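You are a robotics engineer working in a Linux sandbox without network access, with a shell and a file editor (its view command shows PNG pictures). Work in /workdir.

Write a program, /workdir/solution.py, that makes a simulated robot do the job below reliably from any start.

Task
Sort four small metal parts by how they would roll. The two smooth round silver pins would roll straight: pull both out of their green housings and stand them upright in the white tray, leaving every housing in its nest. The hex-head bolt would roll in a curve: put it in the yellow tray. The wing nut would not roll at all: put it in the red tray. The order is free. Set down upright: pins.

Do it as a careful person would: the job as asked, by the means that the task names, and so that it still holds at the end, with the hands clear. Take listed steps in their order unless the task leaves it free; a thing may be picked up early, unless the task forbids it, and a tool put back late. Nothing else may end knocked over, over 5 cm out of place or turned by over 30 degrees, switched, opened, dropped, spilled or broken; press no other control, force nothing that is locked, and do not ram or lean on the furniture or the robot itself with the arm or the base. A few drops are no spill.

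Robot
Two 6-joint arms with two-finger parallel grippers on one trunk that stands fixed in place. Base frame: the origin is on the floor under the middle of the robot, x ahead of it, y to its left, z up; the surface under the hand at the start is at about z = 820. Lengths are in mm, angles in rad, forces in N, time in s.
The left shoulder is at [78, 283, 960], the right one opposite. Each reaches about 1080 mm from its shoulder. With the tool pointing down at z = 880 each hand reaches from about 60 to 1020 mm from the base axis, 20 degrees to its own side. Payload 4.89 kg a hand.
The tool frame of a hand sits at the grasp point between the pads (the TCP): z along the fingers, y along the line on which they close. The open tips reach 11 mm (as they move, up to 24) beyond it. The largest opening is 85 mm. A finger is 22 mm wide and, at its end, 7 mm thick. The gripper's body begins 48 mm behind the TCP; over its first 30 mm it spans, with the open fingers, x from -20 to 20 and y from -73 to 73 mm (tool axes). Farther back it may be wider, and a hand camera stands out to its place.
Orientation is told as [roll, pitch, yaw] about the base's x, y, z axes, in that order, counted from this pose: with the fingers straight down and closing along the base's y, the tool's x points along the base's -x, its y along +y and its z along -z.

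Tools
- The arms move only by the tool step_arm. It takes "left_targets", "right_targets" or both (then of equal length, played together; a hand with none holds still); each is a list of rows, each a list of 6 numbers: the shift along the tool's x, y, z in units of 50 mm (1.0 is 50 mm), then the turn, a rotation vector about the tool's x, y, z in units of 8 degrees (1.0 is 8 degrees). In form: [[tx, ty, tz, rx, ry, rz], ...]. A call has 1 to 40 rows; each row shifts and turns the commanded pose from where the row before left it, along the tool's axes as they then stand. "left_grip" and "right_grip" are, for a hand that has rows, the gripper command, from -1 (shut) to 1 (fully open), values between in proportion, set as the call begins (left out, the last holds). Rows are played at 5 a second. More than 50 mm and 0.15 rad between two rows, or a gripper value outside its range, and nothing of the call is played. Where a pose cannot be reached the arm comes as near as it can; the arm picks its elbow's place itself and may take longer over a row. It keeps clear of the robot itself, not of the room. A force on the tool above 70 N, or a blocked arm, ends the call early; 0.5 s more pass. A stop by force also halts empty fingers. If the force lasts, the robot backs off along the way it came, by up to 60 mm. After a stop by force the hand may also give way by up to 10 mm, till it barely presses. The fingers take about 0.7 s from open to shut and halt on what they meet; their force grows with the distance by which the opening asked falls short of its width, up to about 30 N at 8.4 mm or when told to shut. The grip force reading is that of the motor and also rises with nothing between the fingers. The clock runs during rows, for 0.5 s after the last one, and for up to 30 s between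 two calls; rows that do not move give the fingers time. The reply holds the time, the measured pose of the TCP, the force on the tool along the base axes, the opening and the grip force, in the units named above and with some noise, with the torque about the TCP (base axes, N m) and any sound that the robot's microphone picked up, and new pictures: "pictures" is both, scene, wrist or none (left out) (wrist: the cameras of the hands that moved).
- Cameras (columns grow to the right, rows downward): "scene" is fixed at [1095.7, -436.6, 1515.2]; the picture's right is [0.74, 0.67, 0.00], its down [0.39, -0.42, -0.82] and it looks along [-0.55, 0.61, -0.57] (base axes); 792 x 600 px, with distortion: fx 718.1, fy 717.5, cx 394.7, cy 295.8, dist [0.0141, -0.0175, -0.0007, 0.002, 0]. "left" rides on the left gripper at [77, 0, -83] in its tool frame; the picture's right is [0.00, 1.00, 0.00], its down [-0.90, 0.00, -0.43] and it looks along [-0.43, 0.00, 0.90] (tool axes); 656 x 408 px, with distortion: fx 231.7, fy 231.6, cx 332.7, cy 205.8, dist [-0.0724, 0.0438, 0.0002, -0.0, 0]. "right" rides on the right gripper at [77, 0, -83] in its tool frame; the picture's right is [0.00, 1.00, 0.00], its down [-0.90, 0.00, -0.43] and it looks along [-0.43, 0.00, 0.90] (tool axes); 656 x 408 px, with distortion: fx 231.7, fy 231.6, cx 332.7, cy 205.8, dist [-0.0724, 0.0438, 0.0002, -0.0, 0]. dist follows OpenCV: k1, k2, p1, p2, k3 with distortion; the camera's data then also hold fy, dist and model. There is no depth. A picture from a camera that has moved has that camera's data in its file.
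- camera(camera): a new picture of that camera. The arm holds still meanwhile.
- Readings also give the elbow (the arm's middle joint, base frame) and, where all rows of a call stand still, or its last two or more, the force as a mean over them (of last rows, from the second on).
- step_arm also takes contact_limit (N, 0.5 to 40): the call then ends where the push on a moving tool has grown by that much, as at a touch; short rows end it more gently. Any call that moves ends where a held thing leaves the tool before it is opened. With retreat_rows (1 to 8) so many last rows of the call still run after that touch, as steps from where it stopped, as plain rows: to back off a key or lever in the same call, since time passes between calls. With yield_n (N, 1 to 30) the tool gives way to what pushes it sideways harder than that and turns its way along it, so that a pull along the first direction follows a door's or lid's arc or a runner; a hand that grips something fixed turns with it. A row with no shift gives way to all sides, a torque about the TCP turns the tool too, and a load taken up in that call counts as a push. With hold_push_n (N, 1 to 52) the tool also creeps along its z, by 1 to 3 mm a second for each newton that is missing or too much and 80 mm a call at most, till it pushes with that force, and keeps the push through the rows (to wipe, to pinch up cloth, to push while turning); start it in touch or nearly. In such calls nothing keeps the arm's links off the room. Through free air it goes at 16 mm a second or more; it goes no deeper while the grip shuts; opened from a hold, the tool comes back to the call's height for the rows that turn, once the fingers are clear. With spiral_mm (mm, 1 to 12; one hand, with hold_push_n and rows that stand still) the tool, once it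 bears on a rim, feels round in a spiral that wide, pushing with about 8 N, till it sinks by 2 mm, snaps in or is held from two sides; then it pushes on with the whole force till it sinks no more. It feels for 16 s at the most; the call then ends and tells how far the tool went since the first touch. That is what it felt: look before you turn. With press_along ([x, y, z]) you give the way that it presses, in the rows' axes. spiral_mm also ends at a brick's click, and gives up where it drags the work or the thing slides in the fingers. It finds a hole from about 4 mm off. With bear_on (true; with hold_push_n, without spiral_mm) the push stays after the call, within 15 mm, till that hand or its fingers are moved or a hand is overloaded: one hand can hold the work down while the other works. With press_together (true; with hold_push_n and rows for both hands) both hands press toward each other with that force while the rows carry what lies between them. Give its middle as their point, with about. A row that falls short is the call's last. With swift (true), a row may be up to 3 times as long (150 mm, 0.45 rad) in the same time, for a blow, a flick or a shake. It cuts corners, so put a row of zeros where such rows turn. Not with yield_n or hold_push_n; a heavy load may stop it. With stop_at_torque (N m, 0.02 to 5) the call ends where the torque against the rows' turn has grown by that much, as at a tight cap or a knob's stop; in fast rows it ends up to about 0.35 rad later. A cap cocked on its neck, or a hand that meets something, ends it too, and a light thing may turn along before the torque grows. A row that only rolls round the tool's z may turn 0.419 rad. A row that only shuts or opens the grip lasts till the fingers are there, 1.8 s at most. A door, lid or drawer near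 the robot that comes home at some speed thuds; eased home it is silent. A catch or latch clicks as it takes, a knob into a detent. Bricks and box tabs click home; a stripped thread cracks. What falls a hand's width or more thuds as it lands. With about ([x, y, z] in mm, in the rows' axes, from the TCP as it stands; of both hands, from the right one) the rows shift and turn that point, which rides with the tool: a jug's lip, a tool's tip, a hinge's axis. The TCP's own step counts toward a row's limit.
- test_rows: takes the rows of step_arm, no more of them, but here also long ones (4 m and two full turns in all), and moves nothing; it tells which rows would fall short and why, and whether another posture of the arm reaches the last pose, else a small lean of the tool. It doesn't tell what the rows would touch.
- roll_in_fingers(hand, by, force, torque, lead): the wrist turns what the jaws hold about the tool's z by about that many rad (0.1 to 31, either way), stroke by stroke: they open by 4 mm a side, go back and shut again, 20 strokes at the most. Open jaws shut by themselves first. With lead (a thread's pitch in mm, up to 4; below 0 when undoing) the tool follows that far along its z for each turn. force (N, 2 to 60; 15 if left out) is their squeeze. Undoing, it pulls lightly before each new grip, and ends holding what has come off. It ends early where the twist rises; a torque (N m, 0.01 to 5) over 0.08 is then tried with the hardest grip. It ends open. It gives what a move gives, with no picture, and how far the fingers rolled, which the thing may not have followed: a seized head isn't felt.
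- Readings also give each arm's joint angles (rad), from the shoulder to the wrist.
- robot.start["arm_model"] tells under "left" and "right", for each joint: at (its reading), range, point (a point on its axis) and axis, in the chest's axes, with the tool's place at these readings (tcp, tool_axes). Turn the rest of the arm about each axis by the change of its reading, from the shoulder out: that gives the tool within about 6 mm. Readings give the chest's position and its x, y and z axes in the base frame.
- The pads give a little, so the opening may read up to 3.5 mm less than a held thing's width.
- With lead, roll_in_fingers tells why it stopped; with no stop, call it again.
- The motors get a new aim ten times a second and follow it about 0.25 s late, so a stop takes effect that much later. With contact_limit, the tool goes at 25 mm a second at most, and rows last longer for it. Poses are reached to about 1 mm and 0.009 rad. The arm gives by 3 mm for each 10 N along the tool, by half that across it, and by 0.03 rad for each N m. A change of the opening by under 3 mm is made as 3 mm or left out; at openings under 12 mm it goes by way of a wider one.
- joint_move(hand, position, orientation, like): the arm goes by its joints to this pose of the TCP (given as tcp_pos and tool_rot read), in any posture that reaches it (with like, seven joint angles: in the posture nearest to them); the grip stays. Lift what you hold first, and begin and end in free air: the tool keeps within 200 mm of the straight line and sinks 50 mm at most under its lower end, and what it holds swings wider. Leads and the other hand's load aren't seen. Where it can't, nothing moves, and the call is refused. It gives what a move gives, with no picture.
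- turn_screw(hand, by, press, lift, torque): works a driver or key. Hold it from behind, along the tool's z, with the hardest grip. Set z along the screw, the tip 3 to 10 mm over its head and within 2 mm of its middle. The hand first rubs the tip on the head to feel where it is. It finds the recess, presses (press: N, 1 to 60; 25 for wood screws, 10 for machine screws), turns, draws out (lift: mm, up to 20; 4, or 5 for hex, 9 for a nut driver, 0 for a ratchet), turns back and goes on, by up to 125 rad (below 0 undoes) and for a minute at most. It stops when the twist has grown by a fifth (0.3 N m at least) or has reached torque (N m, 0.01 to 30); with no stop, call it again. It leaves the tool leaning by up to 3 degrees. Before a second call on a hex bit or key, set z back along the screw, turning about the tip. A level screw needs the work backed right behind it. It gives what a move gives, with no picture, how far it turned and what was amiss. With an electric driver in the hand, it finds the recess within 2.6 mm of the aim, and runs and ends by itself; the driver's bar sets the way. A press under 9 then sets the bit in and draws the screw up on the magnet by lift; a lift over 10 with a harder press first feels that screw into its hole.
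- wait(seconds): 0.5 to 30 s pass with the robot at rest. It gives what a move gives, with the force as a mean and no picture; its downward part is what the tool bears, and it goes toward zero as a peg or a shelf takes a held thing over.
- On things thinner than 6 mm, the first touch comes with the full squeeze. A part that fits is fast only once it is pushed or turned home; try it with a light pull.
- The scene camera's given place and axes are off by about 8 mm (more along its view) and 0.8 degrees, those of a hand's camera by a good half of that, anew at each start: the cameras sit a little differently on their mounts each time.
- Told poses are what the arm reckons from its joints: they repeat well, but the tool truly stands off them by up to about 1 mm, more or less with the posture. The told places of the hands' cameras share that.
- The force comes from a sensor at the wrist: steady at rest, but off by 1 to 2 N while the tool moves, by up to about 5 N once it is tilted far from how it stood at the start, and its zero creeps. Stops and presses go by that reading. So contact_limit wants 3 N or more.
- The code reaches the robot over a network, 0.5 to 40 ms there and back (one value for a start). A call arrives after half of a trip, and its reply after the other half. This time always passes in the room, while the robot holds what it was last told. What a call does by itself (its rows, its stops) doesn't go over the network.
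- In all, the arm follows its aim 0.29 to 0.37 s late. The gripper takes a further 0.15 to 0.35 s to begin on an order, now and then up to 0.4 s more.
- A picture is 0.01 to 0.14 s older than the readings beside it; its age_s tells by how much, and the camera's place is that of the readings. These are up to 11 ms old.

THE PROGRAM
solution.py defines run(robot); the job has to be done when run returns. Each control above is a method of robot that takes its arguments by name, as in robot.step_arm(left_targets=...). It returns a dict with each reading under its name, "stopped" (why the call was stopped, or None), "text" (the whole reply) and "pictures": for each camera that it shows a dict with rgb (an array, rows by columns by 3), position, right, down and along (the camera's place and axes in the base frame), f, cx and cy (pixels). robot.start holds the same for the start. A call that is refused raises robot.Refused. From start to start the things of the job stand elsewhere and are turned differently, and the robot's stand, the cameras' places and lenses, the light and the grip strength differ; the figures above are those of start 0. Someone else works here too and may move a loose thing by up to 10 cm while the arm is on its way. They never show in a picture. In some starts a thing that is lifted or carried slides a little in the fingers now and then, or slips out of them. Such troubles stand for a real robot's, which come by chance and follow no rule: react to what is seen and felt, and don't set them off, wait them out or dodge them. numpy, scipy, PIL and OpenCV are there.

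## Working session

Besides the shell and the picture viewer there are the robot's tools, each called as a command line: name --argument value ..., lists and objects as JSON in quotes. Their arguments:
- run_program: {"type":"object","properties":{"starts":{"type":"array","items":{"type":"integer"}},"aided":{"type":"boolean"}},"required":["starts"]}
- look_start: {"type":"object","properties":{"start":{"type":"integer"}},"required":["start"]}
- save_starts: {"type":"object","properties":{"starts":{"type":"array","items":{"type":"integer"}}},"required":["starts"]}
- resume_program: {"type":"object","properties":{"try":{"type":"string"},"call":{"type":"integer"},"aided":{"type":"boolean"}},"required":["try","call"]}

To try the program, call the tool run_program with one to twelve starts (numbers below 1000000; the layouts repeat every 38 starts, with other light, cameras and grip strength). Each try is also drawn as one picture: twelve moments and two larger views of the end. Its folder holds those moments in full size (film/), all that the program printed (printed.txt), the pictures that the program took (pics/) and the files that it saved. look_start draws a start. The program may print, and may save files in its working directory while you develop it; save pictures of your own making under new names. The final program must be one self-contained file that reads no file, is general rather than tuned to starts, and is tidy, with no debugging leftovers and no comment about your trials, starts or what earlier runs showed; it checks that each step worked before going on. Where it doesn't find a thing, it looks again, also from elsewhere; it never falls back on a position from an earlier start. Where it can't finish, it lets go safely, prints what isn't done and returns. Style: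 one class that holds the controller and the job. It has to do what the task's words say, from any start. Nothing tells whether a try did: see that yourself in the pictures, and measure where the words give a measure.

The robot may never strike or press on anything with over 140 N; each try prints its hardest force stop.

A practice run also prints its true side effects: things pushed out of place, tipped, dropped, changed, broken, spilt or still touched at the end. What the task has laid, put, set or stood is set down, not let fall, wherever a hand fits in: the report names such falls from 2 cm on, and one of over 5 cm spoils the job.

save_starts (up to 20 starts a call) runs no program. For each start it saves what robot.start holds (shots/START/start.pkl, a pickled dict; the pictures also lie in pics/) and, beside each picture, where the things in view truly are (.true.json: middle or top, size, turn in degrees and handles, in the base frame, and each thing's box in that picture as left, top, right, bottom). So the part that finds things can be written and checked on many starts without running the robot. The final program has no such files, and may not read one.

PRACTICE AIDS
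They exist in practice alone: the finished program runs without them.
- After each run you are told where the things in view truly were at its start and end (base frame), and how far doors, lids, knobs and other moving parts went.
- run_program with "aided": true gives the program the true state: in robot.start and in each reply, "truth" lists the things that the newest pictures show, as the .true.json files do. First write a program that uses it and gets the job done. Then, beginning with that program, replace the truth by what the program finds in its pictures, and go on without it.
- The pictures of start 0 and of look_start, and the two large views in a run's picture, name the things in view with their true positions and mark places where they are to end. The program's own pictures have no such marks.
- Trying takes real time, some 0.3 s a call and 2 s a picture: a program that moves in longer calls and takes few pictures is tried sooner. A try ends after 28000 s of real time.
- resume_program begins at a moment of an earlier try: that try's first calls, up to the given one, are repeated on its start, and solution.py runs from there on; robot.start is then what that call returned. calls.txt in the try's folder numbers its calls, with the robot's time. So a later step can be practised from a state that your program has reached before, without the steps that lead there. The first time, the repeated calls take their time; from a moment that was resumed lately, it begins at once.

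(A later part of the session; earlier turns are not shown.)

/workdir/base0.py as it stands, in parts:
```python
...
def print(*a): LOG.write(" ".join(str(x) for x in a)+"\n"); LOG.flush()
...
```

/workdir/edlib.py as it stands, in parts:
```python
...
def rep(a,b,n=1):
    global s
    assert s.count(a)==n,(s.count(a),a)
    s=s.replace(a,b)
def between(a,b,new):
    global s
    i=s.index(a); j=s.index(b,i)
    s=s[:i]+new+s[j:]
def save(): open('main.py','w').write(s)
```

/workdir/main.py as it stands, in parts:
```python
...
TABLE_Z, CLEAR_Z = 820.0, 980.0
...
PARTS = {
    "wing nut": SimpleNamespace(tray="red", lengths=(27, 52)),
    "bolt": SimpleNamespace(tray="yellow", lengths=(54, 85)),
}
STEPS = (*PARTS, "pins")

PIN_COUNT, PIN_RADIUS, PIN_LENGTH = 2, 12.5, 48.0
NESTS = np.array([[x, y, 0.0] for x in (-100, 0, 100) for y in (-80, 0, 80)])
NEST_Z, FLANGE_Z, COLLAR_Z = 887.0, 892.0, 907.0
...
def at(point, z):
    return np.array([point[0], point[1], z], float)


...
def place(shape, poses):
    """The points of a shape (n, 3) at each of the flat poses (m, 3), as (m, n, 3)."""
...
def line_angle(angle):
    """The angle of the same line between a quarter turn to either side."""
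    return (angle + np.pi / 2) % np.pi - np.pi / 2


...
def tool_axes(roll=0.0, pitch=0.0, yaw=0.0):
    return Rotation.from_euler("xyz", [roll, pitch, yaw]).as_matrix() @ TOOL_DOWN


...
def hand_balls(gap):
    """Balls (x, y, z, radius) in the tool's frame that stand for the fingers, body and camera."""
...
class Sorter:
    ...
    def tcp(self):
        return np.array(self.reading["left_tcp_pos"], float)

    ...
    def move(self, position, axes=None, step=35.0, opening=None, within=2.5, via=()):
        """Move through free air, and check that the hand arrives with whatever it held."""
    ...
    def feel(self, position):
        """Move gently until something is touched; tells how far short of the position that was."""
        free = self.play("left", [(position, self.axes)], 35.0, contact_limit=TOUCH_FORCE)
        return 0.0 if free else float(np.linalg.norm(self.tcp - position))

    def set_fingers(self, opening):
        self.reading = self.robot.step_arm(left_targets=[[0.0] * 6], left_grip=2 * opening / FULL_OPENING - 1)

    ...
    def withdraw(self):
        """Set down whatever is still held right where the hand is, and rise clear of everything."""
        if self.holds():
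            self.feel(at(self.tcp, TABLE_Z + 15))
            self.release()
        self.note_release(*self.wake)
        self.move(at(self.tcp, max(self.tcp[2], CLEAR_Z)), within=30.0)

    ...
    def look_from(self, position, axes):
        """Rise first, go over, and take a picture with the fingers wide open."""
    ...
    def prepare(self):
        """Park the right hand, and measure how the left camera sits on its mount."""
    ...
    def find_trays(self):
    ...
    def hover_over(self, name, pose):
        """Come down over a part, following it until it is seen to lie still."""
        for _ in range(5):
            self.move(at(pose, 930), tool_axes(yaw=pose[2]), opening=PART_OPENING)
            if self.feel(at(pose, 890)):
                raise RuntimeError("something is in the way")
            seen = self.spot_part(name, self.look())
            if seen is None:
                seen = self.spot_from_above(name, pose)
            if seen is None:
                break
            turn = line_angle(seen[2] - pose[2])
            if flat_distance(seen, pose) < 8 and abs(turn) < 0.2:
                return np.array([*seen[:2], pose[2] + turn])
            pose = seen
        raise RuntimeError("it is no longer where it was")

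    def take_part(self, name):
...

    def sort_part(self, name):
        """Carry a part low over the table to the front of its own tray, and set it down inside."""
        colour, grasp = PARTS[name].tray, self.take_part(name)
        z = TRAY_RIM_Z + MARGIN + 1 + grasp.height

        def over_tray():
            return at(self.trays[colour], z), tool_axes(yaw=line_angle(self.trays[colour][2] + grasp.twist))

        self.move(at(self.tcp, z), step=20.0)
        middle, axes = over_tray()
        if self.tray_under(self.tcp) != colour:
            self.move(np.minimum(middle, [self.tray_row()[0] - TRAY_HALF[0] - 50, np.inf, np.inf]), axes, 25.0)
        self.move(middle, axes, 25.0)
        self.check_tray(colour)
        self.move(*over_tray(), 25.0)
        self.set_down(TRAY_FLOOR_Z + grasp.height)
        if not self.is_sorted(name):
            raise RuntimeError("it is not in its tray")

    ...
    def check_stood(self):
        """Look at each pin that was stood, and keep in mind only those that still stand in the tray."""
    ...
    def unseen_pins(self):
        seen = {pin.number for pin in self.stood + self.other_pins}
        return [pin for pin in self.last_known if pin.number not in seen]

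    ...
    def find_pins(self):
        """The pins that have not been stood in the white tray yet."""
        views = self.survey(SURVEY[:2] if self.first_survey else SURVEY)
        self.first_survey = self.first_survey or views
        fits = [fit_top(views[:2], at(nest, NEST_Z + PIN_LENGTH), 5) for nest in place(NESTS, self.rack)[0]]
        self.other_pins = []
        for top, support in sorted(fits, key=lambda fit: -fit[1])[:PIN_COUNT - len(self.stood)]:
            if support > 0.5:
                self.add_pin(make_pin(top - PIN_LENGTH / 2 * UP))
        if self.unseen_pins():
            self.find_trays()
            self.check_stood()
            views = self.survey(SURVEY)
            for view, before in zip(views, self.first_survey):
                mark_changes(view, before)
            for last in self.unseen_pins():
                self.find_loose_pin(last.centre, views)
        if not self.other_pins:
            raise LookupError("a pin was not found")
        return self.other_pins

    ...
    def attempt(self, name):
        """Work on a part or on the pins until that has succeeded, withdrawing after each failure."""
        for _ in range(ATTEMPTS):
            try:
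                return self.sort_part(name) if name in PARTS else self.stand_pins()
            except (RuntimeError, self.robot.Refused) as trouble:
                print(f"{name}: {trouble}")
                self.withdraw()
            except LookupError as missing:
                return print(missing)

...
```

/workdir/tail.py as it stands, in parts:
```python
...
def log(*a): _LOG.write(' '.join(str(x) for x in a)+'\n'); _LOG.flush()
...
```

```bash
cd /workdir && cat slips.py show.py mont.py edlib.py; python3 slips.py 2>/dev/null | tail -60 | cut -c1-200
```

```text
import sys,glob,re
for pat in sys.argv[1:]:
  for f in sorted(glob.glob(f'/workdir/runs/{pat}/log.txt')):
    L=open(f).read().split('\n')
    for i,l in enumerate(L):
        if l.startswith('FOOT') and l.endswith('check_grip'):
            foot=re.findall(r'\[(.*?)\]',l); g=next((x for x in L[i::-1] if x.startswith('GRASP')),'')
            gc=re.findall(r'\[(.*?)\]',g)
            t=[re.findall(r"\(' pin', (.*?\]), (.*?), (.*?)\)",x) for x in L[i:i+60] if x.startswith('LOOK')]
            t=[x for x in t if x][:4]; t=max(t,key=len) if t else []
            F=[float(v) for v in foot[0].split()]
            if t:
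                c=min(t,key=lambda m:sum((a-b)**2 for a,b in zip(eval(m[0])[:2],F)))
                C=eval(c[0]); print(f.split('/')[-2],'from',[round(float(v)) for v in gc[0].split()],'foot',[round(v) for v in F],'-> d',[round(a-b) for a,b in zip(C[:2],F)],'z',C[2],'tilt',c[2])
import sys,glob,re
for f in sorted(glob.glob(f'/workdir/runs/{sys.argv[1]}/log.txt')):
    print('==',f.split('/')[-2]); last=None; L=open(f).read().split('\n'); c=lambda x:re.sub(r'\s+',' ',x.replace('array','')).replace('.0,',',').replace('.0]',']').replace('[ ','[').replace('(','').replace(')','').replace('. ',' ').replace('.]',']').replace('.,',',').replace(', ',',')
    for i,l in enumerate(L):
        if l.startswith('LOOK'):
            m=re.findall(r"\(' pin', (.*?\]), (.*?), (.*?)\)",l)
            if m: last=' '.join('%s y%s t%s'%(a.replace('.0','').replace(' ',''),b[:-2],c_) for a,b,c_ in m)
        if l.startswith('    fit_pin'): print('    fit',c(l.split('->')[1][2:]))
        if l.startswith('GRASP') and not ('911. ]' in l or '847.' in l or '848.' in l): print('   ',c(re.sub(r'off \[.*?\]|n \d ','',l)),'| T',last)
        if l.startswith(('X ','DROP','END')): print(' ',c(l))
    print('  printed:',open(f.replace('log.txt','printed.txt')).read().strip().replace('\n',' / ')[-400:])
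import sys,cv2,numpy as np
def mont(ims,cols,scale=1.0):
    ims=[cv2.resize(i,None,fx=scale,fy=scale,interpolation=cv2.INTER_AREA if scale<1 else cv2.INTER_CUBIC) for i in ims]
    h=max(i.shape[0] for i in ims); w=max(i.shape[1] for i in ims)
    rows=(len(ims)+cols-1)//cols
    out=np.zeros((rows*h,cols*w,3),np.uint8)
    for k,i in enumerate(ims):
        out[k//cols*h:k//cols*h+i.shape[0],k%cols*w:k%cols*w+i.shape[1]]=i
    return out
if __name__=='__main__':
    out,cols,scale=sys.argv[1],int(sys.argv[2]),float(sys.argv[3])
    cv2.imwrite(out,mont([cv2.imread(f) for f in sys.argv[4:]],cols,scale))
s=open('main.py').read()
def rep(a,b,n=1):
    global s
    assert s.count(a)==n,(s.count(a),a)
    s=s.replace(a,b)
def between(a,b,new):
    global s
    i=s.index(a); j=s.index(b,i)
    s=s[:i]+new+s[j:]
def save(): open('main.py','w').write(s)
```

```bash
cd /workdir && grep -n "find_tray red\|fit_tray red\|^X\|stop" runs/027_start2100/log.txt | cut -c1-170 | head -70
```

```text
23:t32 move [438.5 146.3 888. ] [ 0.  0. 13.] err [-10.8 -24.7   0. ] F [0.2, -0.5, 0.1] gap 0.0 17.3 stopped in row 10 (left hand): the held thing left the tool; the com
24:X trouble bolt the fingers are empty
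28:X DROP bolt [(array([-142.,  -54.,  826.]), 79, 120)]
42:t53 move [444.3  93.5 980. ] [ 0.  0. 81.] err [ -0.1   0.  -89.9] F [-0.1, 0.3, 0.2] gap 0.0 17.6 stopped in row 1 (left hand): the held thing left the tool; the comm
63:t81 feel [588.3 146.8 838. ] [-0.  0.  1.] err [ 0.   0.2 11.7] F [0.8, 0.0, 1.5] gap 9.9 21.9 stopped in row 2 (left hand): the force on the tool changed by as much a
71:X END 52s [(array([ -2.,  -1., 831.]), -4, 60)]
90:X DROP wing nut [(array([-112.,   20.,  830.]), 0, 0)]
109:t135 feel [ 588.9 -131.5  838. ] [-0.  0.  0.] err [-0.5 -0.1 10.8] F [0.7, 0.0, 2.2] gap 12.2 21.3 stopped in row 2 (left hand): the force on the tool changed by as 
117:X END 29s [(array([  1.,  -0., 834.]), 0, 0)]
137:X DROP bolt [(array([-122.,  -71.,  826.]), -45, 120)]
156:t192 feel [588.7 146.3 838. ] [0. 0. 0.] err [ 0.6  0.  11.8] F [0.3, -0.5, 1.7] gap 9.5 22.1 stopped in row 2 (left hand): the force on the tool changed by as much a
164:X END 28s [(array([ -2.,  -1., 830.]), -3, 120)]
199:X DROP wing nut [(array([-117.,   19.,  830.]), 0, 0)]
218:t261 feel [ 589. -132.  838.] [ 0.  0. -0.] err [-0.3  0.  10.3] F [0.8, -0.5, 0.6] gap 12.2 22.2 stopped in row 2 (left hand): the force on the tool changed by as mu
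226:X END 27s [(array([  0.,  -0., 834.]), 0, 0)]
245:X DROP bolt [(array([-110.,   -7.,  825.]), 63, 172)]
260:X END 11s [(array([-110.,   -7.,  825.]), 63, 172)]
277:X trouble wing nut the fingers are empty
278:t325 move [ 594. -131.  980.] [0. 0. 1.] err [ -0.2  -0.1 -90.2] F [0.2, -0.7, -0.3] gap 0.0 15.3 stopped in row 1 (left hand): the held thing left the tool; the comm
282:X DROP wing nut [(array([-22.,  36., 829.]), 37, 114)]
312:t361 feel [ 587.7 -132.2  838. ] [0. 0. 0.] err [ 0.  -0.1 11.5] F [0.7, -0.8, 1.2] gap 12.2 21.6 stopped in row 2 (left hand): the force on the tool changed by as mu
320:X END 39s [(array([  9.,  -6., 829.]), -32, 114)]
331:X trouble bolt the fingers cannot get at the bolt
336:X DROP bolt [(array([-110.,   -7.,  825.]), 63, 172)]
351:X END 11s [(array([-110.,   -7.,  825.]), 63, 172)]
374:X DROP wing nut [(array([-113.,  -43.,  829.]), 10, 114)]
415:X END 37s [(array([-113.,  -43.,  829.]), 10, 114)]
426:X trouble bolt the fingers cannot get at the bolt
431:X DROP bolt [(array([-110.,   -7.,  825.]), 63, 172)]
446:X END 11s [(array([-110.,   -7.,  825.]), 63, 172)]
480:X trouble wing nut the wing nut was not found
484:X DROP wing nut [(array([-113.,  -43.,  829.]), 10, 114)]
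529:X END 39s [(array([-113.,  -43.,  829.]), 10, 114)]
```

View /workdir/runs/027_start2100/film.png

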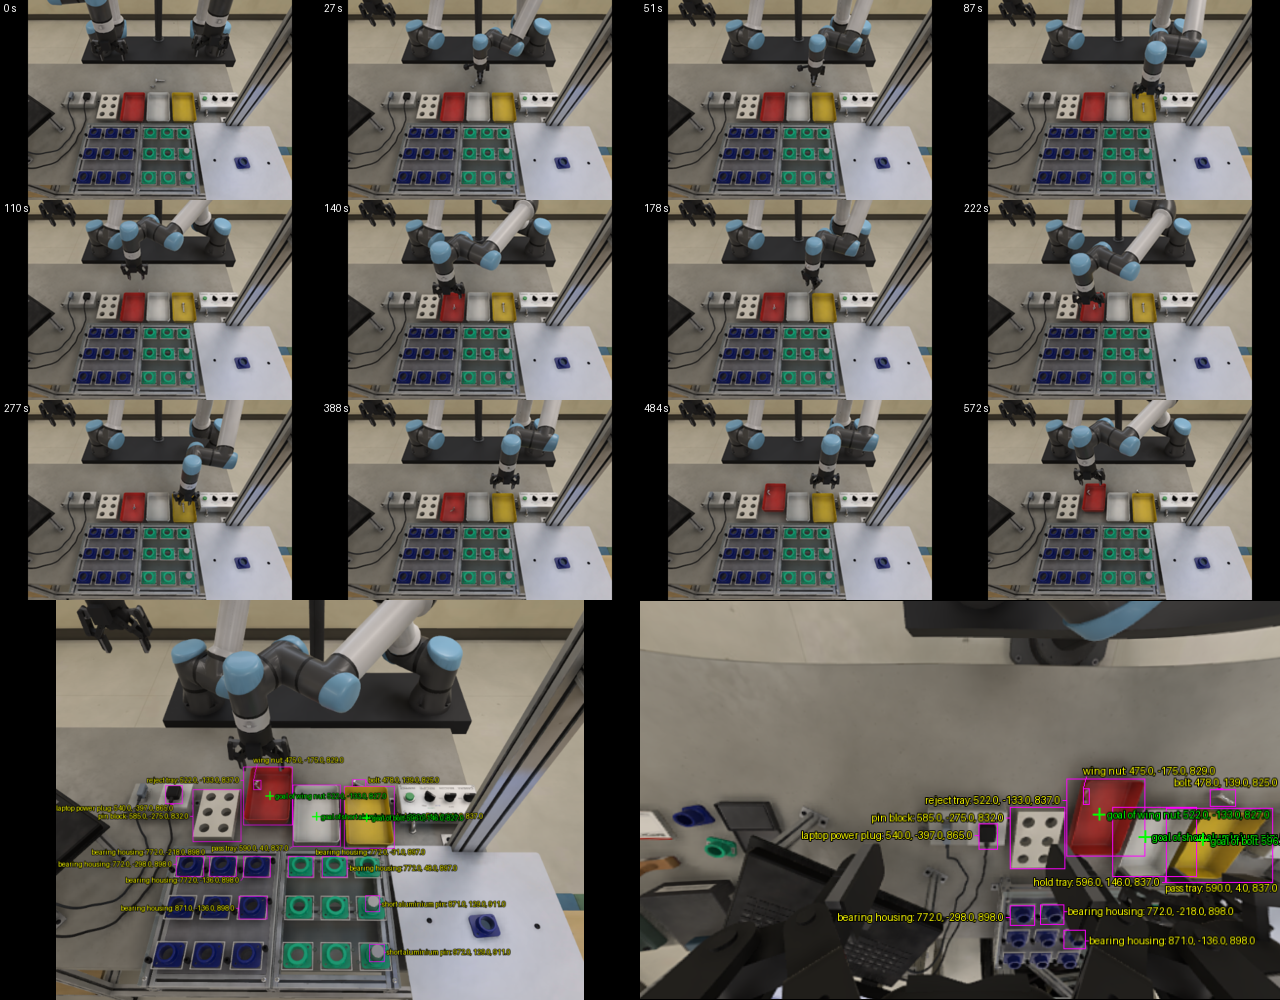

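```bash
cd /workdir && sed -n 351,378p runs/027_start2100/log.txt | cut -c1-230; echo; grep -n "88 N\|passed its" -B22 -A3 runs/027_start2102/log.txt | cut -c1-230
```

```text
X END 11s [(array([-110.,   -7.,  825.]), 63, 172)]
t400 move [ 470.   50. 1080.] [ 0. 15.  0.] err [ 0.  -0.1 -0.7] F [1.0, 0.0, 0.6] gap 85.3 0.0 
LOOK 81 take_part/find_part/look_from [(' pin', [871.0, 129.0, 911.0], -90.0, 0), (' pin', [972.0, 129.0, 911.0], -90.0, 0), ('bolt', [478.0, 139.0, 825.0], 63.0, 172), (' nut', [597.0, -138.0, 829.0], -32.0, 114)]
    find_islands [(array([473.8, 137.7]), 62, 68)]
t403 move [ 430.  270. 1000.] [ 0. 15.  0.] err [-1.1 -0.4  0.5] F [1.0, -0.7, 0.8] gap 85.3 0.0 
LOOK 82 take_part/find_part/look_from [(' pin', [871.0, 129.0, 911.0], -90.0, 0), (' pin', [972.0, 129.0, 911.0], -90.0, 0), ('bolt', [478.0, 139.0, 825.0], 63.0, 172), (' nut', [597.0, -138.0, 829.0], -32.0, 114)]
    find_islands [(array([ 591. , -126.1]), -18, 42)]
t407 move [ 651.  -126.1  950. ] [0. 0. 0.] err [ 2.3  1.5 -1.8] F [1.2, -0.6, 0.6] gap 85.3 0.1 
LOOK 83 find_part/spot_from_above/look_from [(' pin', [871.0, 129.0, 911.0], -90.0, 0), (' pin', [972.0, 129.0, 911.0], -90.0, 0), ('bolt', [478.0, 139.0, 825.0], 63.0, 172), (' nut', [597.0, -138.0, 829.0], -32.0, 114)]
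    find_islands [(array([ 596.7, -138.4]), -33, 44)]
t409 move [ 596.7 -138.4  930. ] [  0.   0. -33.] err [0.2 0.3 0.5] F [0.7, -0.4, 0.2] gap 40.8 0.1 
t411 feel [ 596.7 -138.4  890. ] [ -0.  -0. -32.] err [ 0.1  0.4 -0.2] F [0.4, -0.3, 0.2] gap 40.5 0.0 
LOOK 84 JOB/take_part/hover_over [(' pin', [871.0, 129.0, 911.0], -90.0, 0), (' pin', [972.0, 129.0, 911.0], -90.0, 0), ('bolt', [478.0, 139.0, 825.0], 63.0, 172), (' nut', [597.0, -138.0, 829.0], -32.0, 114)]
    find_islands [(array([ 597.8, -138.9]), -30, 44)]
t412 move [ 597.8 -138.9  885. ] [  0.   0. -30.] err [-0.1 -0.2 -0.1] F [0.6, -0.8, 1.0] gap 40.5 0.1 
t414 feel [ 597.8 -138.9  850. ] [  0.   0. -30.] err [ 0.1 -0.5 -0.1] F [0.9, -0.7, 1.2] gap 40.5 0.1 
t416 move [ 598.7 -139.6  888. ] [  0.  -0. -30.] err [-1.   0.5 -4.6] F [-0.1, -1.1, -0.4] gap 8.5 21.7 
t417 move [ 598.7 -139.6  888. ] [  0.  -0. -30.] err [ 0.7 -0.1  0.2] F [0.4, -0.3, 0.3] gap 8.5 21.7 
t419 move [ 438.  -131.7  888. ] [ 0.  0. 10.] err [-0.4  0.3 -1.1] F [0.8, -0.7, 0.0] gap 8.5 21.8 
t420 move [ 470.3 -137.7  888. ] [ 0. -0. 10.] err [-0.1 -0.   0.8] F [0.2, -0.3, 0.6] gap 8.5 22.0 
t423 move [ 470.6 -137.5  980. ] [ 0. -0. 10.] err [-0.7  0.2 -0.7] F [0.0, -0.2, -0.8] gap 60.9 0.1 
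t424 move [ 548.  -131.7 1000. ] [0. 0. 0.] err [ 0.4 -0.2  0.2] F [0.2, -1.4, 0.7] gap 85.3 0.0 
LOOK 85 JOB/show/look_from [(' pin', [871.0, 129.0, 911.0], -90.0, 0), (' pin', [972.0, 129.0, 911.0], -90.0, 0), ('bolt', [478.0, 139.0, 825.0], 63.0, 172), (' nut', [475.0, -175.0, 829.0], 10.0, 114)]
X DROP wing nut [(array([-113.,  -43.,  829.]), 10, 114)]
t426 move [ 470.   50. 1080.] [ 0. 15.  0.] err [0.1 0.4 0.6] F [0.7, -0.4, 1.1] gap 85.3 0.1 
LOOK 86 take_part/find_part/look_from [(' pin', [871.0, 129.0, 911.0], -90.0, 0), (' pin', [972.0, 129.0, 911.0], -90.0, 0), ('bolt', [478.0, 139.0, 825.0], 63.0, 172), (' nut', [475.0, -175.0, 829.0], 10.0, 114)]
    find_islands [(array([473.9, 137.8]), 64, 68)]
t429 move [ 430.  270. 1000.] [ 0. 15.  0.] err [-0.2  0.1  0.6] F [0.7, -0.2, 0.8] gap 85.3 0.1 

326-t374 move [598.4 200.5 885. ] [0. 0. 0.] err [-0.2  0.   0.4] F [-1.2, 0.2, 0.0] gap 40.0 0.0 
327-t376 feel [598.4 200.5 850. ] [0. 0. 0.] err [ 0.1  0.4 -0.2] F [-0.3, 0.2, 0.7] gap 40.0 0.1 
328-t378 move [598.5 200.9 888. ] [ 0.  0. -0.] err [ 0.5 -0.1 -0.3] F [-0.3, 0.7, -0.2] gap 9.7 42.2 
329-t380 move [439.5 193.6 888. ] [ 0.  0. 36.] err [-0.2 -0.7 -0.7] F [-0.1, 0.7, 0.0] gap 9.7 41.9 
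330-t381 move [488.8 175.  888. ] [ 0. -0. 36.] err [-0.   0.8  0.1] F [-0.3, 0.8, -0.2] gap 9.7 41.9 
331-t384 move [488.7 176.  980. ] [-0.  0. 36.] err [ 0.  -0.9  0.6] F [-0.3, 0.6, 0.0] gap 60.1 0.0 
332-t385 move [ 549.5  193.6 1000. ] [0. 0. 0.] err [ 0.2  0.6 -0.2] F [-1.0, 0.2, 0.2] gap 84.8 0.0 
333-LOOK 77 JOB/show/look_from [(' pin', [871.0, 179.0, 911.0], -90.0, 0), (' pin', [972.0, 179.0, 911.0], -90.0, 0), ('bolt', [487.0, 177.0, 844.0], -130.0, 118), (' nut', [587.0, -86.0, 834.0], -158.0, 0)]
334-X DROP bolt [(array([-102.,  -17.,  844.]), 50, 118)]
335-t387 move [ 470.   50. 1080.] [ 0. 15.  0.] err [-0.8 -0.1 -0.2] F [-0.9, 0.0, 0.2] gap 84.8 0.0 
336-LOOK 78 take_part/find_part/look_from [(' pin', [871.0, 179.0, 911.0], -90.0, 0), (' pin', [972.0, 179.0, 911.0], -90.0, 0), ('bolt', [487.0, 177.0, 844.0], -130.0, 118), (' nut', [587.0, -86.0, 834.0], -158.0, 0)]
337-    find_islands [(array([482.3, 172.5]), 66, 56)]
338-t390 move [542.3 172.5 950. ] [0. 0. 0.] err [-0.2 -0.7 -0.3] F [-0.3, 0.2, 0.4] gap 84.8 0.0 
339-LOOK 79 find_part/spot_from_above/look_from [(' pin', [871.0, 179.0, 911.0], -90.0, 0), (' pin', [972.0, 179.0, 911.0], -90.0, 0), ('bolt', [487.0, 177.0, 844.0], -130.0, 118), (' nut', [587.0, -86.0, 834.0], -158.0, 0)]
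340-    find_islands [(array([508.7, 158.4]), -88, 59), (array([482.2, 169.9]), 63, 40)]
341-t393 move [508.7 158.4 930. ] [  0.   0. -88.] err [-0.2  0.  -0.2] F [0.0, 0.5, 0.5] gap 40.5 0.0 
342-t395 feel [508.7 158.4 890. ] [  0.   0. -88.] err [-0.3 -0.3  0.5] F [-0.6, 0.2, 0.7] gap 40.5 0.0 
343-LOOK 80 sort_part/take_part/hover_over [(' pin', [871.0, 179.0, 911.0], -90.0, 0), (' pin', [972.0, 179.0, 911.0], -90.0, 0), ('bolt', [487.0, 177.0, 844.0], -130.0, 118), (' nut', [587.0, -86.0, 834.0], -158.0, 0)]
344-    find_islands [(array([503.2, 160.2]), 86, 68)]
345-t396 move [496.2 160.7 885. ] [  0.   0. -94.] err [0.6 0.5 0. ] F [-0.1, 0.5, 0.2] gap 40.5 0.0 
346-t398 feel [496.2 160.7 850. ] [ -0.  -0. -94.] err [0.3 0.  0.3] F [-0.4, 0.6, 0.2] gap 40.5 0.0 
347-t405 move [495.8 160.8 888. ] [  1.  -0. -94.] err [ 1.2 -0.3 -0.9] F [-0.3, 0.8, -1.3] gap 12.0 42.0 
348:t408 move [589.5 193.6 888. ] [ 0.  0. -0.] err [-57.9 -25.2  -0.4] F [0.7, -6.5, -0.3] gap 18.8 40.9 stopped in row 11 (left hand): the force on the tool passed its limit at 88 N (the reading
349-t409 feel [531.6 168.4 835. ] [ -3.   0. -41.] err [-0.2 -5.6 45.4] F [0.6, -5.8, 0.9] gap 15.5 41.8 stopped in row 1 (left hand): the force on the tool changed by as much as was asked; the c
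350-t413 move [531.6 163.1 980. ] [ -1.  -1. -42.] err [ 0.1  2.2 -1.3] F [0.1, 0.6, -0.3] gap 35.1 0.1 
351-t415 move [ 470.   50. 1080.] [ 0. 15.  0.] err [ 0.9 -0.4 -0.1] F [-0.8, 0.4, 0.4] gap 84.8 0.1 
```

```bash
cd /workdir && cp main.py main_v5a.py && cat > t40.py <<'E'
from main import *
tray=np.array([0,0,0.0])
for pitch in (-0.2,-0.3,-0.4):
  for yaw in (-0.5,-0.7):
    A=tool_axes(pitch=pitch,yaw=yaw); B=hand_balls(0.0)
    P=B[:,:3]@A.T
    z=820+2.5-(P[:,2]-B[:,3]).min()
    # dense finger edges
    F=P[:42].reshape(7,6,3); D=np.vstack([np.linspace(F[i],F[i+1],10).reshape(-1,3) for i in range(6)])
    for x in np.arange(-90,-130,-1.0):
        Q=D+[x,0,z]; low=Q[Q[:,2]<857]
        wall=-95+9*np.clip((852-low[:,2])/32,0,1)
        if (wall-low[:,0]).min()>1.5: break
    print(pitch,yaw,'z',round(z,1),'x',x,'tip',(P[:6]+[x,0,z]).round().tolist())
E
python3 t40.py
```

```text
-0.2 -0.5 z 847.8 x -114.0 tip [[-100.0, -7.0, 827.0], [-100.0, -7.0, 827.0], [-110.0, -2.0, 825.0], [-110.0, -2.0, 825.0], [-119.0, 3.0, 822.0], [-119.0, 3.0, 822.0]]
-0.2 -0.7 z 847.8 x -116.0 tip [[-104.0, -10.0, 827.0], [-104.0, -10.0, 827.0], [-112.0, -3.0, 825.0], [-112.0, -3.0, 825.0], [-121.0, 4.0, 822.0], [-121.0, 4.0, 822.0]]
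-0.3 -0.5 z 848.3 x -113.0 tip [[-98.0, -8.0, 829.0], [-98.0, -8.0, 829.0], [-107.0, -3.0, 826.0], [-107.0, -3.0, 826.0], [-116.0, 2.0, 822.0], [-116.0, 2.0, 822.0]]
-0.3 -0.7 z 848.3 x -114.0 tip [[-101.0, -11.0, 829.0], [-101.0, -11.0, 829.0], [-109.0, -4.0, 826.0], [-109.0, -4.0, 826.0], [-117.0, 2.0, 822.0], [-117.0, 2.0, 822.0]]
-0.4 -0.5 z 848.5 x -112.0 tip [[-95.0, -9.0, 831.0], [-95.0, -9.0, 831.0], [-104.0, -4.0, 827.0], [-104.0, -4.0, 827.0], [-113.0, 0.0, 822.0], [-113.0, 0.0, 822.0]]
-0.4 -0.7 z 848.5 x -113.0 tip [[-98.0, -12.0, 831.0], [-98.0, -12.0, 831.0], [-106.0, -6.0, 827.0], [-106.0, -6.0, 827.0], [-114.0, 1.0, 822.0], [-114.0, 1.0, 822.0]]
```

```bash
cd /workdir && cat > ed7.py <<'E'
exec(open('edlib.py').read())
rep('''STEPS = (*PARTS, "pins")
''','''STEPS = (*PARTS, "pins")
# In a tray's frame: the TCP's way along its front wall, the finger tips just over the table.
RAKE = np.array([[-150, 115, 849], [-113, 80, 849], [-113, -55, 849], [-150, -90, 849]], float)
''')
rep('''                raise RuntimeError("something is in the way")
''','''                raise LookupError(f"something stands up where the {name} was seen")
''')
rep('''    def sort_part(self, name):
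        """Carry a part low over the table to the front of its own tray, and set it down inside."""
        colour, grasp = PARTS[name].tray, self.take_part(name)
''','''    def rake(self, tray):
        """Draw the shut fingers along a tray's front, slanted like a plough, to free what lies against it."""
        corners = place(RAKE, tray)[0]
        self.withdraw()
        self.move(at(corners[0], CLEAR_Z), tool_axes(pitch=-0.35, yaw=tray[2] - 0.5), opening=0.0)
        self.move(at(corners[0], 900))
        if any(self.feel(corner) for corner in corners):
            raise RuntimeError("the fingers met something fixed")

    def sort_part(self, name):
        """Carry a part low over the table to the front of its own tray, and set it down inside."""
        colour = PARTS[name].tray
        try:
            grasp = self.take_part(name)
        except LookupError:
            self.rake(self.trays[colour])
            grasp = self.take_part(name)
''')
rep('''                print(f"{name}: {trouble}")
                self.withdraw()
''','''                print(f"{name}: {trouble}")
                self.withdraw()
                self.find_trays()
''')
rep('''        if self.unseen_pins():
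            self.find_trays()
            self.check_stood()
''','''        if self.unseen_pins():
            self.find_trays()
            self.check_stood()
''')
save()
E
python3 ed7.py
cat > job_wall.py <<'E'
def JOB(d):
    rng=np.random.default_rng(int(d.tcp[0]*10)+1); d.prepare(); d.find_trays()
    rk=d.rake
    def rake(t): rk(t); log('X RAKED')
    d.rake=rake
    for n in range(8):
        name=['bolt','wing nut'][n%2]; d.find_trays(); T=d.trays[PARTS[name].tray]
        def show():
            d.look_from(at(T,1000)-[40,0,0],tool_axes()); return [((np.array(t['centre'])-at(T,0)).round(),round(np.degrees(line_angle(np.radians(t['yaw'])))),t['tilt']) for t in d.truth if t['name']==name]
        try:
            g=d.take_part(name); z=880+g.height; d.move(at(d.tcp,z)); yaw=rng.choice([0,rng.uniform(-1.5,1.5)])
            d.move(at(T,z)-[150,0,0],tool_axes(yaw=yaw)); z-=18; d.move(at(d.tcp,z)); d.move(at(T,z)+[-95+rng.uniform(-18,-2),rng.uniform(-25,25),0]); d.gripping=False; d.set_fingers(60)
        except (RuntimeError,LookupError) as e: log('X trouble',name,e)
        d.withdraw(); d.find_trays(); log('X DROP',name,show(),'tray',(d.trays[PARTS[name].tray]-T)*[1,1,57]); t0=d.reading['time_s']; print('#',n)
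        d.attempt(name); d.withdraw(); log('X END %.0fs'%(d.reading['time_s']-t0),show())
E
cat main.py tail.py job_wall.py > solution.py; grep -n "class Sorter" main.py
```

```text
659:class Sorter:
```

run_program --starts '[2103,2104,2105,2106]' --aided true

```text
start 2103: the program ran to its end; ended at 847 s after 539 calls; force stops 0; side effects: none; picture: runs/028_start2103/film.png
truly, at the start (base frame, mm): short aluminium pin middle [871.0, 229.0, 911.0], turned -90.0 degrees; pass tray top [590.0, 105.0, 822.0], turned -90.0 degrees; short aluminium pin middle [972.0, 229.0, 911.0], turned -90.0 degrees; bolt middle [353.0, 208.0, 829.0], turned -33.0 degrees; hold tray middle [590.0, 245.0, 837.0], turned -90.0 degrees; wing nut middle [398.0, 46.0, 830.0], turned -112.0 degrees; reject tray middle [590.0, -35.0, 837.0], turned -90.0 degrees; inspect button middle [555.0, 362.0, 880.0], slid to -0.0 (shut 0.0, open 4.0); recipe dial middle [555.0, 417.0, 880.0], turned to -45.0 degrees (shut -45.0, open 45.0); beacon switch middle [555.0, 472.0, 880.0], turned to 90.0 degrees (shut 0.0, open 90.0); camera switch middle [555.0, 525.0, 880.0], turned to 90.0 degrees (shut 0.0, open 90.0); laptop power plug middle [540.0, -297.0, 865.0], turned 90.0 degrees; pin block middle [585.0, -175.0, 832.0], turned 0.0 degrees; camera data plug middle [540.0, -383.0, 877.0], turned 90.0 degrees; bearing housing middle [772.0, -118.0, 898.0], turned -90.0 degrees; bearing housing middle [772.0, -36.0, 898.0], turned -91.0 degrees
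truly, at the end (base frame, mm): short aluminium pin middle [871.0, 229.0, 911.0], turned -90.0 degrees; pass tray top [590.0, 106.0, 822.0], turned -90.0 degrees; short aluminium pin middle [972.0, 229.0, 911.0], turned -90.0 degrees; bolt middle [484.0, 128.0, 826.0], turned -75.0 degrees; hold tray middle [592.0, 245.0, 837.0], turned -90.0 degrees; wing nut middle [587.0, -35.0, 834.0], turned -180.0 degrees; reject tray middle [591.0, -36.0, 837.0], turned -90.0 degrees; pin block middle [585.0, -175.0, 832.0], turned 0.0 degrees; pass tray middle [590.0, 106.0, 837.0], turned -90.0 degrees; bearing housing middle [772.0, -36.0, 898.0], turned -91.0 degrees; bearing housing middle [772.0, -118.0, 898.0], turned -90.0 degrees; bearing housing middle [772.0, 69.0, 897.0], turned -90.0 degrees; laptop power plug middle [540.0, -297.0, 865.0], turned 90.0 degrees; bearing housing middle [772.0, -198.0, 898.0], turned -90.0 degrees; bearing housing middle [772.0, 148.0, 897.0], turned -90.0 degrees; bearing housing middle [871.0, -36.0, 898.0], turned -90.0 degrees
truly, parts that move: inspect button slides from 0 (shut) to 4 (open) mm: -0 at the start, -0 to -0 on the way, -0 at the end; recipe dial turns from -45 (shut) to 45 (open) degrees: -45 at the start, -45 to -45 on the way, -45 at the end; beacon switch turns from 0 (shut) to 90 (open) degrees: 90 at the start, 90 to 90 on the way, 90 at the end; camera switch turns from 0 (shut) to 90 (open) degrees: 90 at the start, 90 to 90 on the way, 90 at the end
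# 0
# 1
# 2
# 3
wing nut: the fingers are empty
# 4
# 5
# 6
bolt: a finger landed on something
the bolt was not found
# 7

start 2104: the program ran to its end; ended at 777 s after 491 calls; force stops 0; side effects: none; picture: runs/028_start2104/film.png
truly, at the start (base frame, mm): short aluminium pin middle [871.0, 129.0, 911.0], turned -90.0 degrees; pass tray top [590.0, 5.0, 822.0], turned -90.0 degrees; short aluminium pin middle [972.0, 129.0, 911.0], turned -90.0 degrees; bolt middle [325.0, 130.0, 829.0], turned -40.0 degrees; hold tray middle [498.0, 151.0, 837.0], turned 87.0 degrees; wing nut middle [335.0, -21.0, 830.0], turned 24.0 degrees; reject tray middle [590.0, -135.0, 837.0], turned -90.0 degrees; inspect button middle [555.0, 262.0, 880.0], slid to -0.0 (shut 0.0, open 4.0); recipe dial middle [555.0, 317.0, 880.0], turned to -45.0 degrees (shut -45.0, open 45.0); beacon switch middle [555.0, 372.0, 880.0], turned to 90.0 degrees (shut 0.0, open 90.0); pin block middle [585.0, -275.0, 832.0], turned 0.0 degrees; laptop power plug middle [540.0, -397.0, 865.0], turned 90.0 degrees; camera switch middle [555.0, 425.0, 880.0], turned to 90.0 degrees (shut 0.0, open 90.0); bearing housing middle [772.0, -218.0, 898.0], turned -90.0 degrees; bearing housing middle [772.0, -298.0, 898.0], turned -90.0 degrees; bearing housing middle [772.0, -136.0, 898.0], turned -91.0 degrees
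truly, at the end (base frame, mm): short aluminium pin middle [871.0, 129.0, 911.0], turned -90.0 degrees; pass tray top [593.0, 4.0, 822.0], turned -89.0 degrees; short aluminium pin middle [972.0, 129.0, 911.0], turned -90.0 degrees; bolt middle [498.0, 149.0, 830.0], turned -179.0 degrees; hold tray middle [500.0, 150.0, 837.0], turned 87.0 degrees; wing nut middle [598.0, -130.0, 829.0], turned 0.0 degrees; reject tray middle [598.0, -137.0, 837.0], turned -90.0 degrees; pin block middle [585.0, -275.0, 832.0], turned 0.0 degrees; pass tray middle [593.0, 4.0, 837.0], turned -89.0 degrees; bearing housing middle [772.0, -136.0, 898.0], turned -91.0 degrees; bearing housing middle [772.0, -218.0, 898.0], turned -90.0 degrees; bearing housing middle [772.0, -31.0, 897.0], turned -90.0 degrees; bearing housing middle [772.0, -298.0, 898.0], turned -90.0 degrees; laptop power plug middle [540.0, -397.0, 865.0], turned 90.0 degrees; bearing housing middle [772.0, 48.0, 897.0], turned -90.0 degrees; bearing housing middle [871.0, -136.0, 898.0], turned -90.0 degrees
truly, parts that move: inspect button slides from 0 (shut) to 4 (open) mm: -0 at the start, -0 to -0 on the way, -0 at the end; recipe dial turns from -45 (shut) to 45 (open) degrees: -45 at the start, -45 to -45 on the way, -45 at the end; beacon switch turns from 0 (shut) to 90 (open) degrees: 90 at the start, 90 to 90 on the way, 90 at the end; camera switch turns from 0 (shut) to 90 (open) degrees: 90 at the start, 90 to 90 on the way, 90 at the end
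# 0
# 1
# 2
# 3
# 4
# 5
# 6
# 7
wing nut: the fingers met something fixed

start 2105: the program ran to its end; ended at 898 s after 584 calls; force stops 0; side effects: none; picture: runs/028_start2105/film.png
truly, at the start (base frame, mm): short aluminium pin middle [871.0, 79.0, 911.0], turned -90.0 degrees; pass tray top [590.0, -45.0, 822.0], turned -90.0 degrees; short aluminium pin middle [972.0, 79.0, 911.0], turned -90.0 degrees; bolt middle [328.0, 44.0, 829.0], turned 32.0 degrees; hold tray middle [590.0, 95.0, 837.0], turned -90.0 degrees; wing nut middle [450.0, -138.0, 830.0], turned -179.0 degrees; reject tray middle [590.0, -185.0, 837.0], turned -90.0 degrees; inspect button middle [555.0, 212.0, 880.0], slid to -0.0 (shut 0.0, open 4.0); recipe dial middle [555.0, 267.0, 880.0], turned to -45.0 degrees (shut -45.0, open 45.0); beacon switch middle [555.0, 322.0, 880.0], turned to 90.0 degrees (shut 0.0, open 90.0); camera switch middle [555.0, 375.0, 880.0], turned to 90.0 degrees (shut 0.0, open 90.0); laptop power plug middle [540.0, -447.0, 865.0], turned 90.0 degrees; pin block middle [585.0, -325.0, 832.0], turned 0.0 degrees; bearing housing middle [772.0, -268.0, 898.0], turned -90.0 degrees; bearing housing middle [772.0, -186.0, 898.0], turned -91.0 degrees; bearing housing middle [772.0, -348.0, 898.0], turned -90.0 degrees
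truly, at the end (base frame, mm): short aluminium pin middle [871.0, 79.0, 911.0], turned -90.0 degrees; pass tray top [590.0, -45.0, 822.0], turned -90.0 degrees; short aluminium pin middle [972.0, 79.0, 911.0], turned -90.0 degrees; bolt middle [491.0, 17.0, 845.0], turned -117.0 degrees; hold tray middle [592.0, 95.0, 837.0], turned -90.0 degrees; wing nut middle [501.0, -265.0, 830.0], turned -6.0 degrees; reject tray middle [592.0, -185.0, 837.0], turned -90.0 degrees; pin block middle [585.0, -325.0, 832.0], turned 0.0 degrees; pass tray middle [590.0, -45.0, 837.0], turned -90.0 degrees; bearing housing middle [772.0, -186.0, 898.0], turned -91.0 degrees; bearing housing middle [772.0, -268.0, 898.0], turned -90.0 degrees; bearing housing middle [772.0, -81.0, 897.0], turned -90.0 degrees; laptop power plug middle [540.0, -447.0, 865.0], turned 90.0 degrees; bearing housing middle [772.0, -348.0, 898.0], turned -90.0 degrees; bearing housing middle [772.0, -2.0, 897.0], turned -90.0 degrees; bearing housing middle [871.0, -186.0, 898.0], turned -90.0 degrees
truly, parts that move: inspect button slides from 0 (shut) to 4 (open) mm: -0 at the start, -0 to -0 on the way, -0 at the end; recipe dial turns from -45 (shut) to 45 (open) degrees: -45 at the start, -45 to -45 on the way, -45 at the end; beacon switch turns from 0 (shut) to 90 (open) degrees: 90 at the start, 90 to 90 on the way, 90 at the end; camera switch turns from 0 (shut) to 90 (open) degrees: 90 at the start, 90 to 90 on the way, 90 at the end
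# 0
# 1
# 2
the bolt was not found
# 3
the fingers cannot get at the wing nut
# 4
the bolt was not found
# 5
the fingers cannot get at the wing nut
# 6
the bolt was not found
# 7
the fingers cannot get at the wing nut

start 2106: the program ran to its end; ended at 915 s after 592 calls; force stops 0; side effects: none; picture: runs/028_start2106/film.png
truly, at the start (base frame, mm): short aluminium pin middle [871.0, 129.0, 911.0], turned -90.0 degrees; pass tray top [590.0, 5.0, 822.0], turned -90.0 degrees; short aluminium pin middle [972.0, 129.0, 911.0], turned -90.0 degrees; bolt middle [357.0, 82.0, 829.0], turned 171.0 degrees; hold tray middle [523.0, 165.0, 839.0], turned -105.0 degrees; wing nut middle [305.0, -77.0, 830.0], turned -63.0 degrees; reject tray middle [590.0, -135.0, 837.0], turned -90.0 degrees; beacon switch middle [555.0, 372.0, 880.0], turned to 90.0 degrees (shut 0.0, open 90.0); recipe dial middle [555.0, 317.0, 880.0], turned to -45.0 degrees (shut -45.0, open 45.0); camera switch middle [555.0, 425.0, 880.0], turned to 90.0 degrees (shut 0.0, open 90.0); inspect button middle [555.0, 262.0, 880.0], slid to -0.0 (shut 0.0, open 4.0); bearing housing middle [772.0, 129.0, 897.0], turned -91.0 degrees; pass tray middle [590.0, 5.0, 837.0], turned -90.0 degrees; pin block middle [585.0, -275.0, 832.0], turned 0.0 degrees; bearing housing middle [906.0, 374.0, 891.0], turned -85.0 degrees; laptop power plug middle [540.0, -397.0, 865.0], turned 90.0 degrees
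truly, at the end (base frame, mm): short aluminium pin middle [871.0, 129.0, 911.0], turned -90.0 degrees; pass tray top [590.0, 5.0, 822.0], turned -90.0 degrees; short aluminium pin middle [972.0, 129.0, 911.0], turned -90.0 degrees; bolt middle [444.0, 143.0, 852.0], turned 66.0 degrees; hold tray middle [523.0, 165.0, 839.0], turned -106.0 degrees; wing nut middle [615.0, -134.0, 834.0], turned 1.0 degrees; reject tray middle [623.0, -134.0, 837.0], turned -90.0 degrees; bearing housing middle [772.0, -136.0, 898.0], turned -91.0 degrees; pass tray middle [590.0, 5.0, 837.0], turned -90.0 degrees; pin block middle [585.0, -275.0, 832.0], turned 0.0 degrees; bearing housing middle [772.0, -218.0, 898.0], turned -90.0 degrees; bearing housing middle [772.0, -31.0, 897.0], turned -90.0 degrees; bearing housing middle [772.0, -298.0, 898.0], turned -90.0 degrees; bearing housing middle [772.0, 49.0, 897.0], turned -90.0 degrees; laptop power plug middle [540.0, -397.0, 865.0], turned 90.0 degrees; bearing housing middle [871.0, -136.0, 898.0], turned -90.0 degrees
truly, parts that move: beacon switch turns from 0 (shut) to 90 (open) degrees: 90 at the start, 90 to 90 on the way, 90 at the end; recipe dial turns from -45 (shut) to 45 (open) degrees: -45 at the start, -45 to -45 on the way, -45 at the end; camera switch turns from 0 (shut) to 90 (open) degrees: 90 at the start, 90 to 90 on the way, 90 at the end; inspect button slides from 0 (shut) to 4 (open) mm: -0 at the start, -0 to -0 on the way, -0 at the end
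# 0
the bolt was not found
# 1
# 2
the bolt was not found
# 3
wing nut: the fingers are empty
wing nut: it is no longer where it was
# 4
the bolt was not found
# 5
# 6
the bolt was not found
# 7
```

```bash
cd /workdir && for s in 2103 2104 2105 2106; do echo == $s; grep '^X' runs/028_start$s/log.txt | sed 's/array//; s/[()]//g; s/  */ /g; s/\.,/,/g' | cut -c3-110 | tr '\n' '|' | sed 's/|DROP/\nDROP/g'; echo; done
```

```text
== 2103
DROP bolt [[-112, 13, 826.], 69, 120] tray [ 0.5 0. -0.4]|RAKED|END 62s [[ -4, 2, 830.], -4, 120]|trouble wing nut the fingers are empty
DROP wing nut [[-174, 43, 830.], 35, 0] tray [0.5 1.1 0. ]|END 26s [[ -2, 1, 834.], 0, 0]
DROP bolt [[-148, -20, 829.], 55, 0] tray [ 0. -1.4 -0.2]|END 28s [[ -4, -1, 833.], -2, 0]
DROP wing nut [[-108, 30, 830.], -75, 0] tray [ 0. 1.3 -0. ]|RAKED|END 91s [[ -4, 2, 834.], 0, 0]
DROP bolt [[-122, -8, 848.], 26, 94] tray [ 0.5 -2. 0. ]|RAKED|END 86s [[ -2, -0, 830.], 3, 119]
DROP wing nut [[-114, -4, 830.], -4, 0] tray [ 1. 2.2 -0.2]|END 26s [[ 0, 2, 834.], 0, 0]
DROP bolt [[-108, -80, 826.], -89, 120] tray [ 0. -2.2 0. ]|RAKED|RAKED|END 160s [[-110, -116, 826.], -75, 120]
DROP wing nut [[-119, 2, 830.], -9, 0] tray [1. 0.8 0.2]|END 26s [[ -3, 2, 834.], 0, 0]|
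== 2104
DROP bolt [[-116, 58, 826.], 53, 119] tray [ 1. -0.2 -0.2]|END 35s [[ 2, -3, 830.], 1, 119]
DROP wing nut [[-136, 18, 830.], -2, 0] tray [ 1.5 1.5 -0.2]|END 26s [[ -2, 2, 834.], 0, 0]
DROP bolt [[-118, -34, 829.], -87, 0] tray [ 0. -0.3 -0. ]|END 35s [[ 1, 0, 833.], -3, 0]
DROP wing nut [[-148, -33, 830.], 70, 0] tray [ 0. 0.2 -0. ]|END 30s [[ -2, 0, 834.], 0, 0]
DROP bolt [[-110, 24, 846.], -37, 44] tray [ 1.5 -1. -0. ]|RAKED|END 78s [[ -2, 1, 831.], -6, 60]
DROP wing nut [[-111, 8, 825.], 18, 114] tray [ 1. -0.3 0. ]|END 29s [[ 3, -7, 829.], 0, 114]
DROP bolt [[-111, -2, 844.], 14, 110] tray [ 1.5 0.1 -0.6]|RAKED|END 77s [[ -3, -1, 830.], 1, 119]
DROP wing nut [[-124, 72, 825.], 44, 114] tray [-0.5 -0.2 0.2]|END 79s [[ -0, 5, 829.], 0, 114]|
== 2105
DROP bolt [[-158, 33, 828.], -28, 60] tray [ 0. -0.4 -0. ]|END 26s [[ -6, -2, 832.], 3, 60]
DROP wing nut [[-111, -8, 830.], 52, 0] tray [ 0.5 0.3 -0.2]|END 28s [[ 11, 0, 834.], 0, 0]
DROP bolt [[-110, 4, 846.], 45, 54] tray [ 1.5 -0.6 0.2]|RAKED|END 89s [[-102, -77, 845.], 61, 86]
DROP wing nut [[-104, 0, 830.], -74, 0] tray [-0.5 0.2 0.2]|RAKED|END 50s [[-92, -79, 830.], -7, 0]|trouble bolt the bolt was not found
DROP bolt [[-103, -76, 845.], 61, 86] tray [ 0. -0.1 0.2]|RAKED|END 94s [[-102, -76, 845.], 63, 86]|trouble wing nut the fingers cannot get at the wing nut
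DROP wing nut [[-92, -79, 830.], -7, 0] tray [0.5 0.2 0. ]|RAKED|END 73s [[-92, -79, 830.], -6, 0]|trouble bolt the bolt was not found
DROP bolt [[-102, -76, 845.], 63, 86] tray [ 0. 0.2 -0.4]|RAKED|END 84s [[-102, -76, 845.], 63, 86]|trouble wing nut the wing nut was not found
DROP wing nut [[-92, -79, 830.], -6, 0] tray [ 0. -0.1 0.2]|RAKED|END 52s [[-92, -79, 830.], -6, 0]|
== 2106
DROP bolt [[-78, -19, 852.], 66, 93] tray [-0.5 -0.1 -0. ]|RAKED|END 84s [[-78, -19, 852.], 66, 93]
DROP wing nut [[-112, 7, 830.], 4, 0] tray [ 0.5 0.3 -0.2]|END 26s [[ 2, 0, 834.], -2, 0]|trouble bolt the bolt was not found
DROP bolt [[-78, -19, 852.], 66, 93] tray [ 0. -0.5 -0. ]|RAKED|END 84s [[-78, -19, 852.], 66, 93]
DROP wing nut [[-110, -5, 825.], -55, 114] tray [1.5 0.1 0. ]|END 116s [[ 36, -5, 829.], 0, 114]|trouble bolt the bolt was not found
DROP bolt [[-78, -19, 852.], 66, 93] tray [ 0. -0.4 0. ]|RAKED|END 83s [[-78, -19, 852.], 66, 93]
DROP wing nut [[-168, -20, 831.], 19, 50] tray [0. 0.5 0. ]|END 27s [[ 10, 1, 834.], -6, 0]|trouble bolt the bolt was not found
DROP bolt [[-78, -19, 852.], 66, 93] tray [ 0. -0.1 0. ]|RAKED|END 82s [[-78, -19, 852.], 66, 93]|trouble wing nut it is no longer where it was
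DROP wing nut [[ 10, 1, 834.], -6, 0] tray [0. 0.4 0.2]|END 38s [[ -5, 1, 834.], 1, 0]|
```

```bash
cd /workdir && cat > ed8.py <<'E'
exec(open('edlib.py').read())
between('''# In a tray's frame: the TCP's way''','''
PIN_COUNT, PIN_RADIUS''','''# In a tray's frame: the TCP's way from a front corner to the middle and off, the finger tips just over the table.
RAKE = np.array([[-150, 115, 849], [-113, 80, 849], [-113, 5, 849], [-155, -30, 849]], float)
''')
between('''    def rake(self, tray):''','''    def sort_part(self, name):''','''    def rake(self, tray):
        """Draw the shut fingers along a tray's front, slanted like a plough, to free what lies against it."""
        for side in (1, -1):
            corners = place(RAKE * [1, side, 1], tray)[0]
            self.withdraw()
            self.move(at(corners[0], CLEAR_Z), tool_axes(pitch=-0.35, yaw=tray[2] - 0.5 * side), opening=0.0)
            self.move(at(corners[0], 900))
            if any(self.feel(corner) for corner in corners):
                raise RuntimeError("the fingers met something fixed")

''')
save()
E
python3 ed8.py
cat > job_wall.py <<'E'
def JOB(d):
    rng=np.random.default_rng(int(d.tcp[0]*10)+1); d.prepare(); d.find_trays()
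    rk=d.rake; dead=set()
    def rake(t): rk(t); log('X RAKED')
    d.rake=rake
    for n in range(12):
        name=['bolt','wing nut'][n%2]
        if name in dead: continue
        d.find_trays(); T=d.trays[PARTS[name].tray]
        def show():
            d.look_from(at(T,1000)-[40,0,0],tool_axes()); return [((np.array(t['centre'])-at(T,0)).round(),round(np.degrees(line_angle(np.radians(t['yaw'])))),t['tilt']) for t in d.truth if t['name']==name]
        try:
            g=d.take_part(name); z=880+g.height; d.move(at(d.tcp,z)); yaw=rng.choice([0,rng.uniform(-1.5,1.5)]) if name=='bolt' else rng.uniform(0.8,1.5)*rng.choice([-1,1])
            d.move(at(T,z)-[150,0,0],tool_axes(yaw=yaw)); z-=18; d.move(at(d.tcp,z)); d.move(at(T,z)+[-95+rng.uniform(-14,-3),rng.uniform(-15,15),0]); d.gripping=False; d.set_fingers(60)
        except (RuntimeError,LookupError) as e: log('X trouble',name,e)
        d.withdraw(); d.find_trays(); log('X DROP',name,show()); t0=d.reading['time_s']
        d.attempt(name); d.withdraw(); r=show()
        if not r or abs(r[0][0][0])>80: d.attempt(name); d.withdraw(); r=show()
        log('X END %.0fs'%(d.reading['time_s']-t0),r,'tray',(d.trays[PARTS[name].tray]-T)*[1,1,57])
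        if not r or abs(r[0][0][0])>80: dead.add(name)
E
cat main.py tail.py job_wall.py > solution.py
cat > xs.sh <<'E'
for d in runs/$1_*; do echo == $d; grep '^X' $d/log.txt | sed 's/array//; s/[()]//g; s/  */ /g; s/\.,/,/g' | cut -c3-110 | tr '\n' '|' | sed 's/|DROP/\nDROP/g'; echo; done
E
```

```text
(no output)
```

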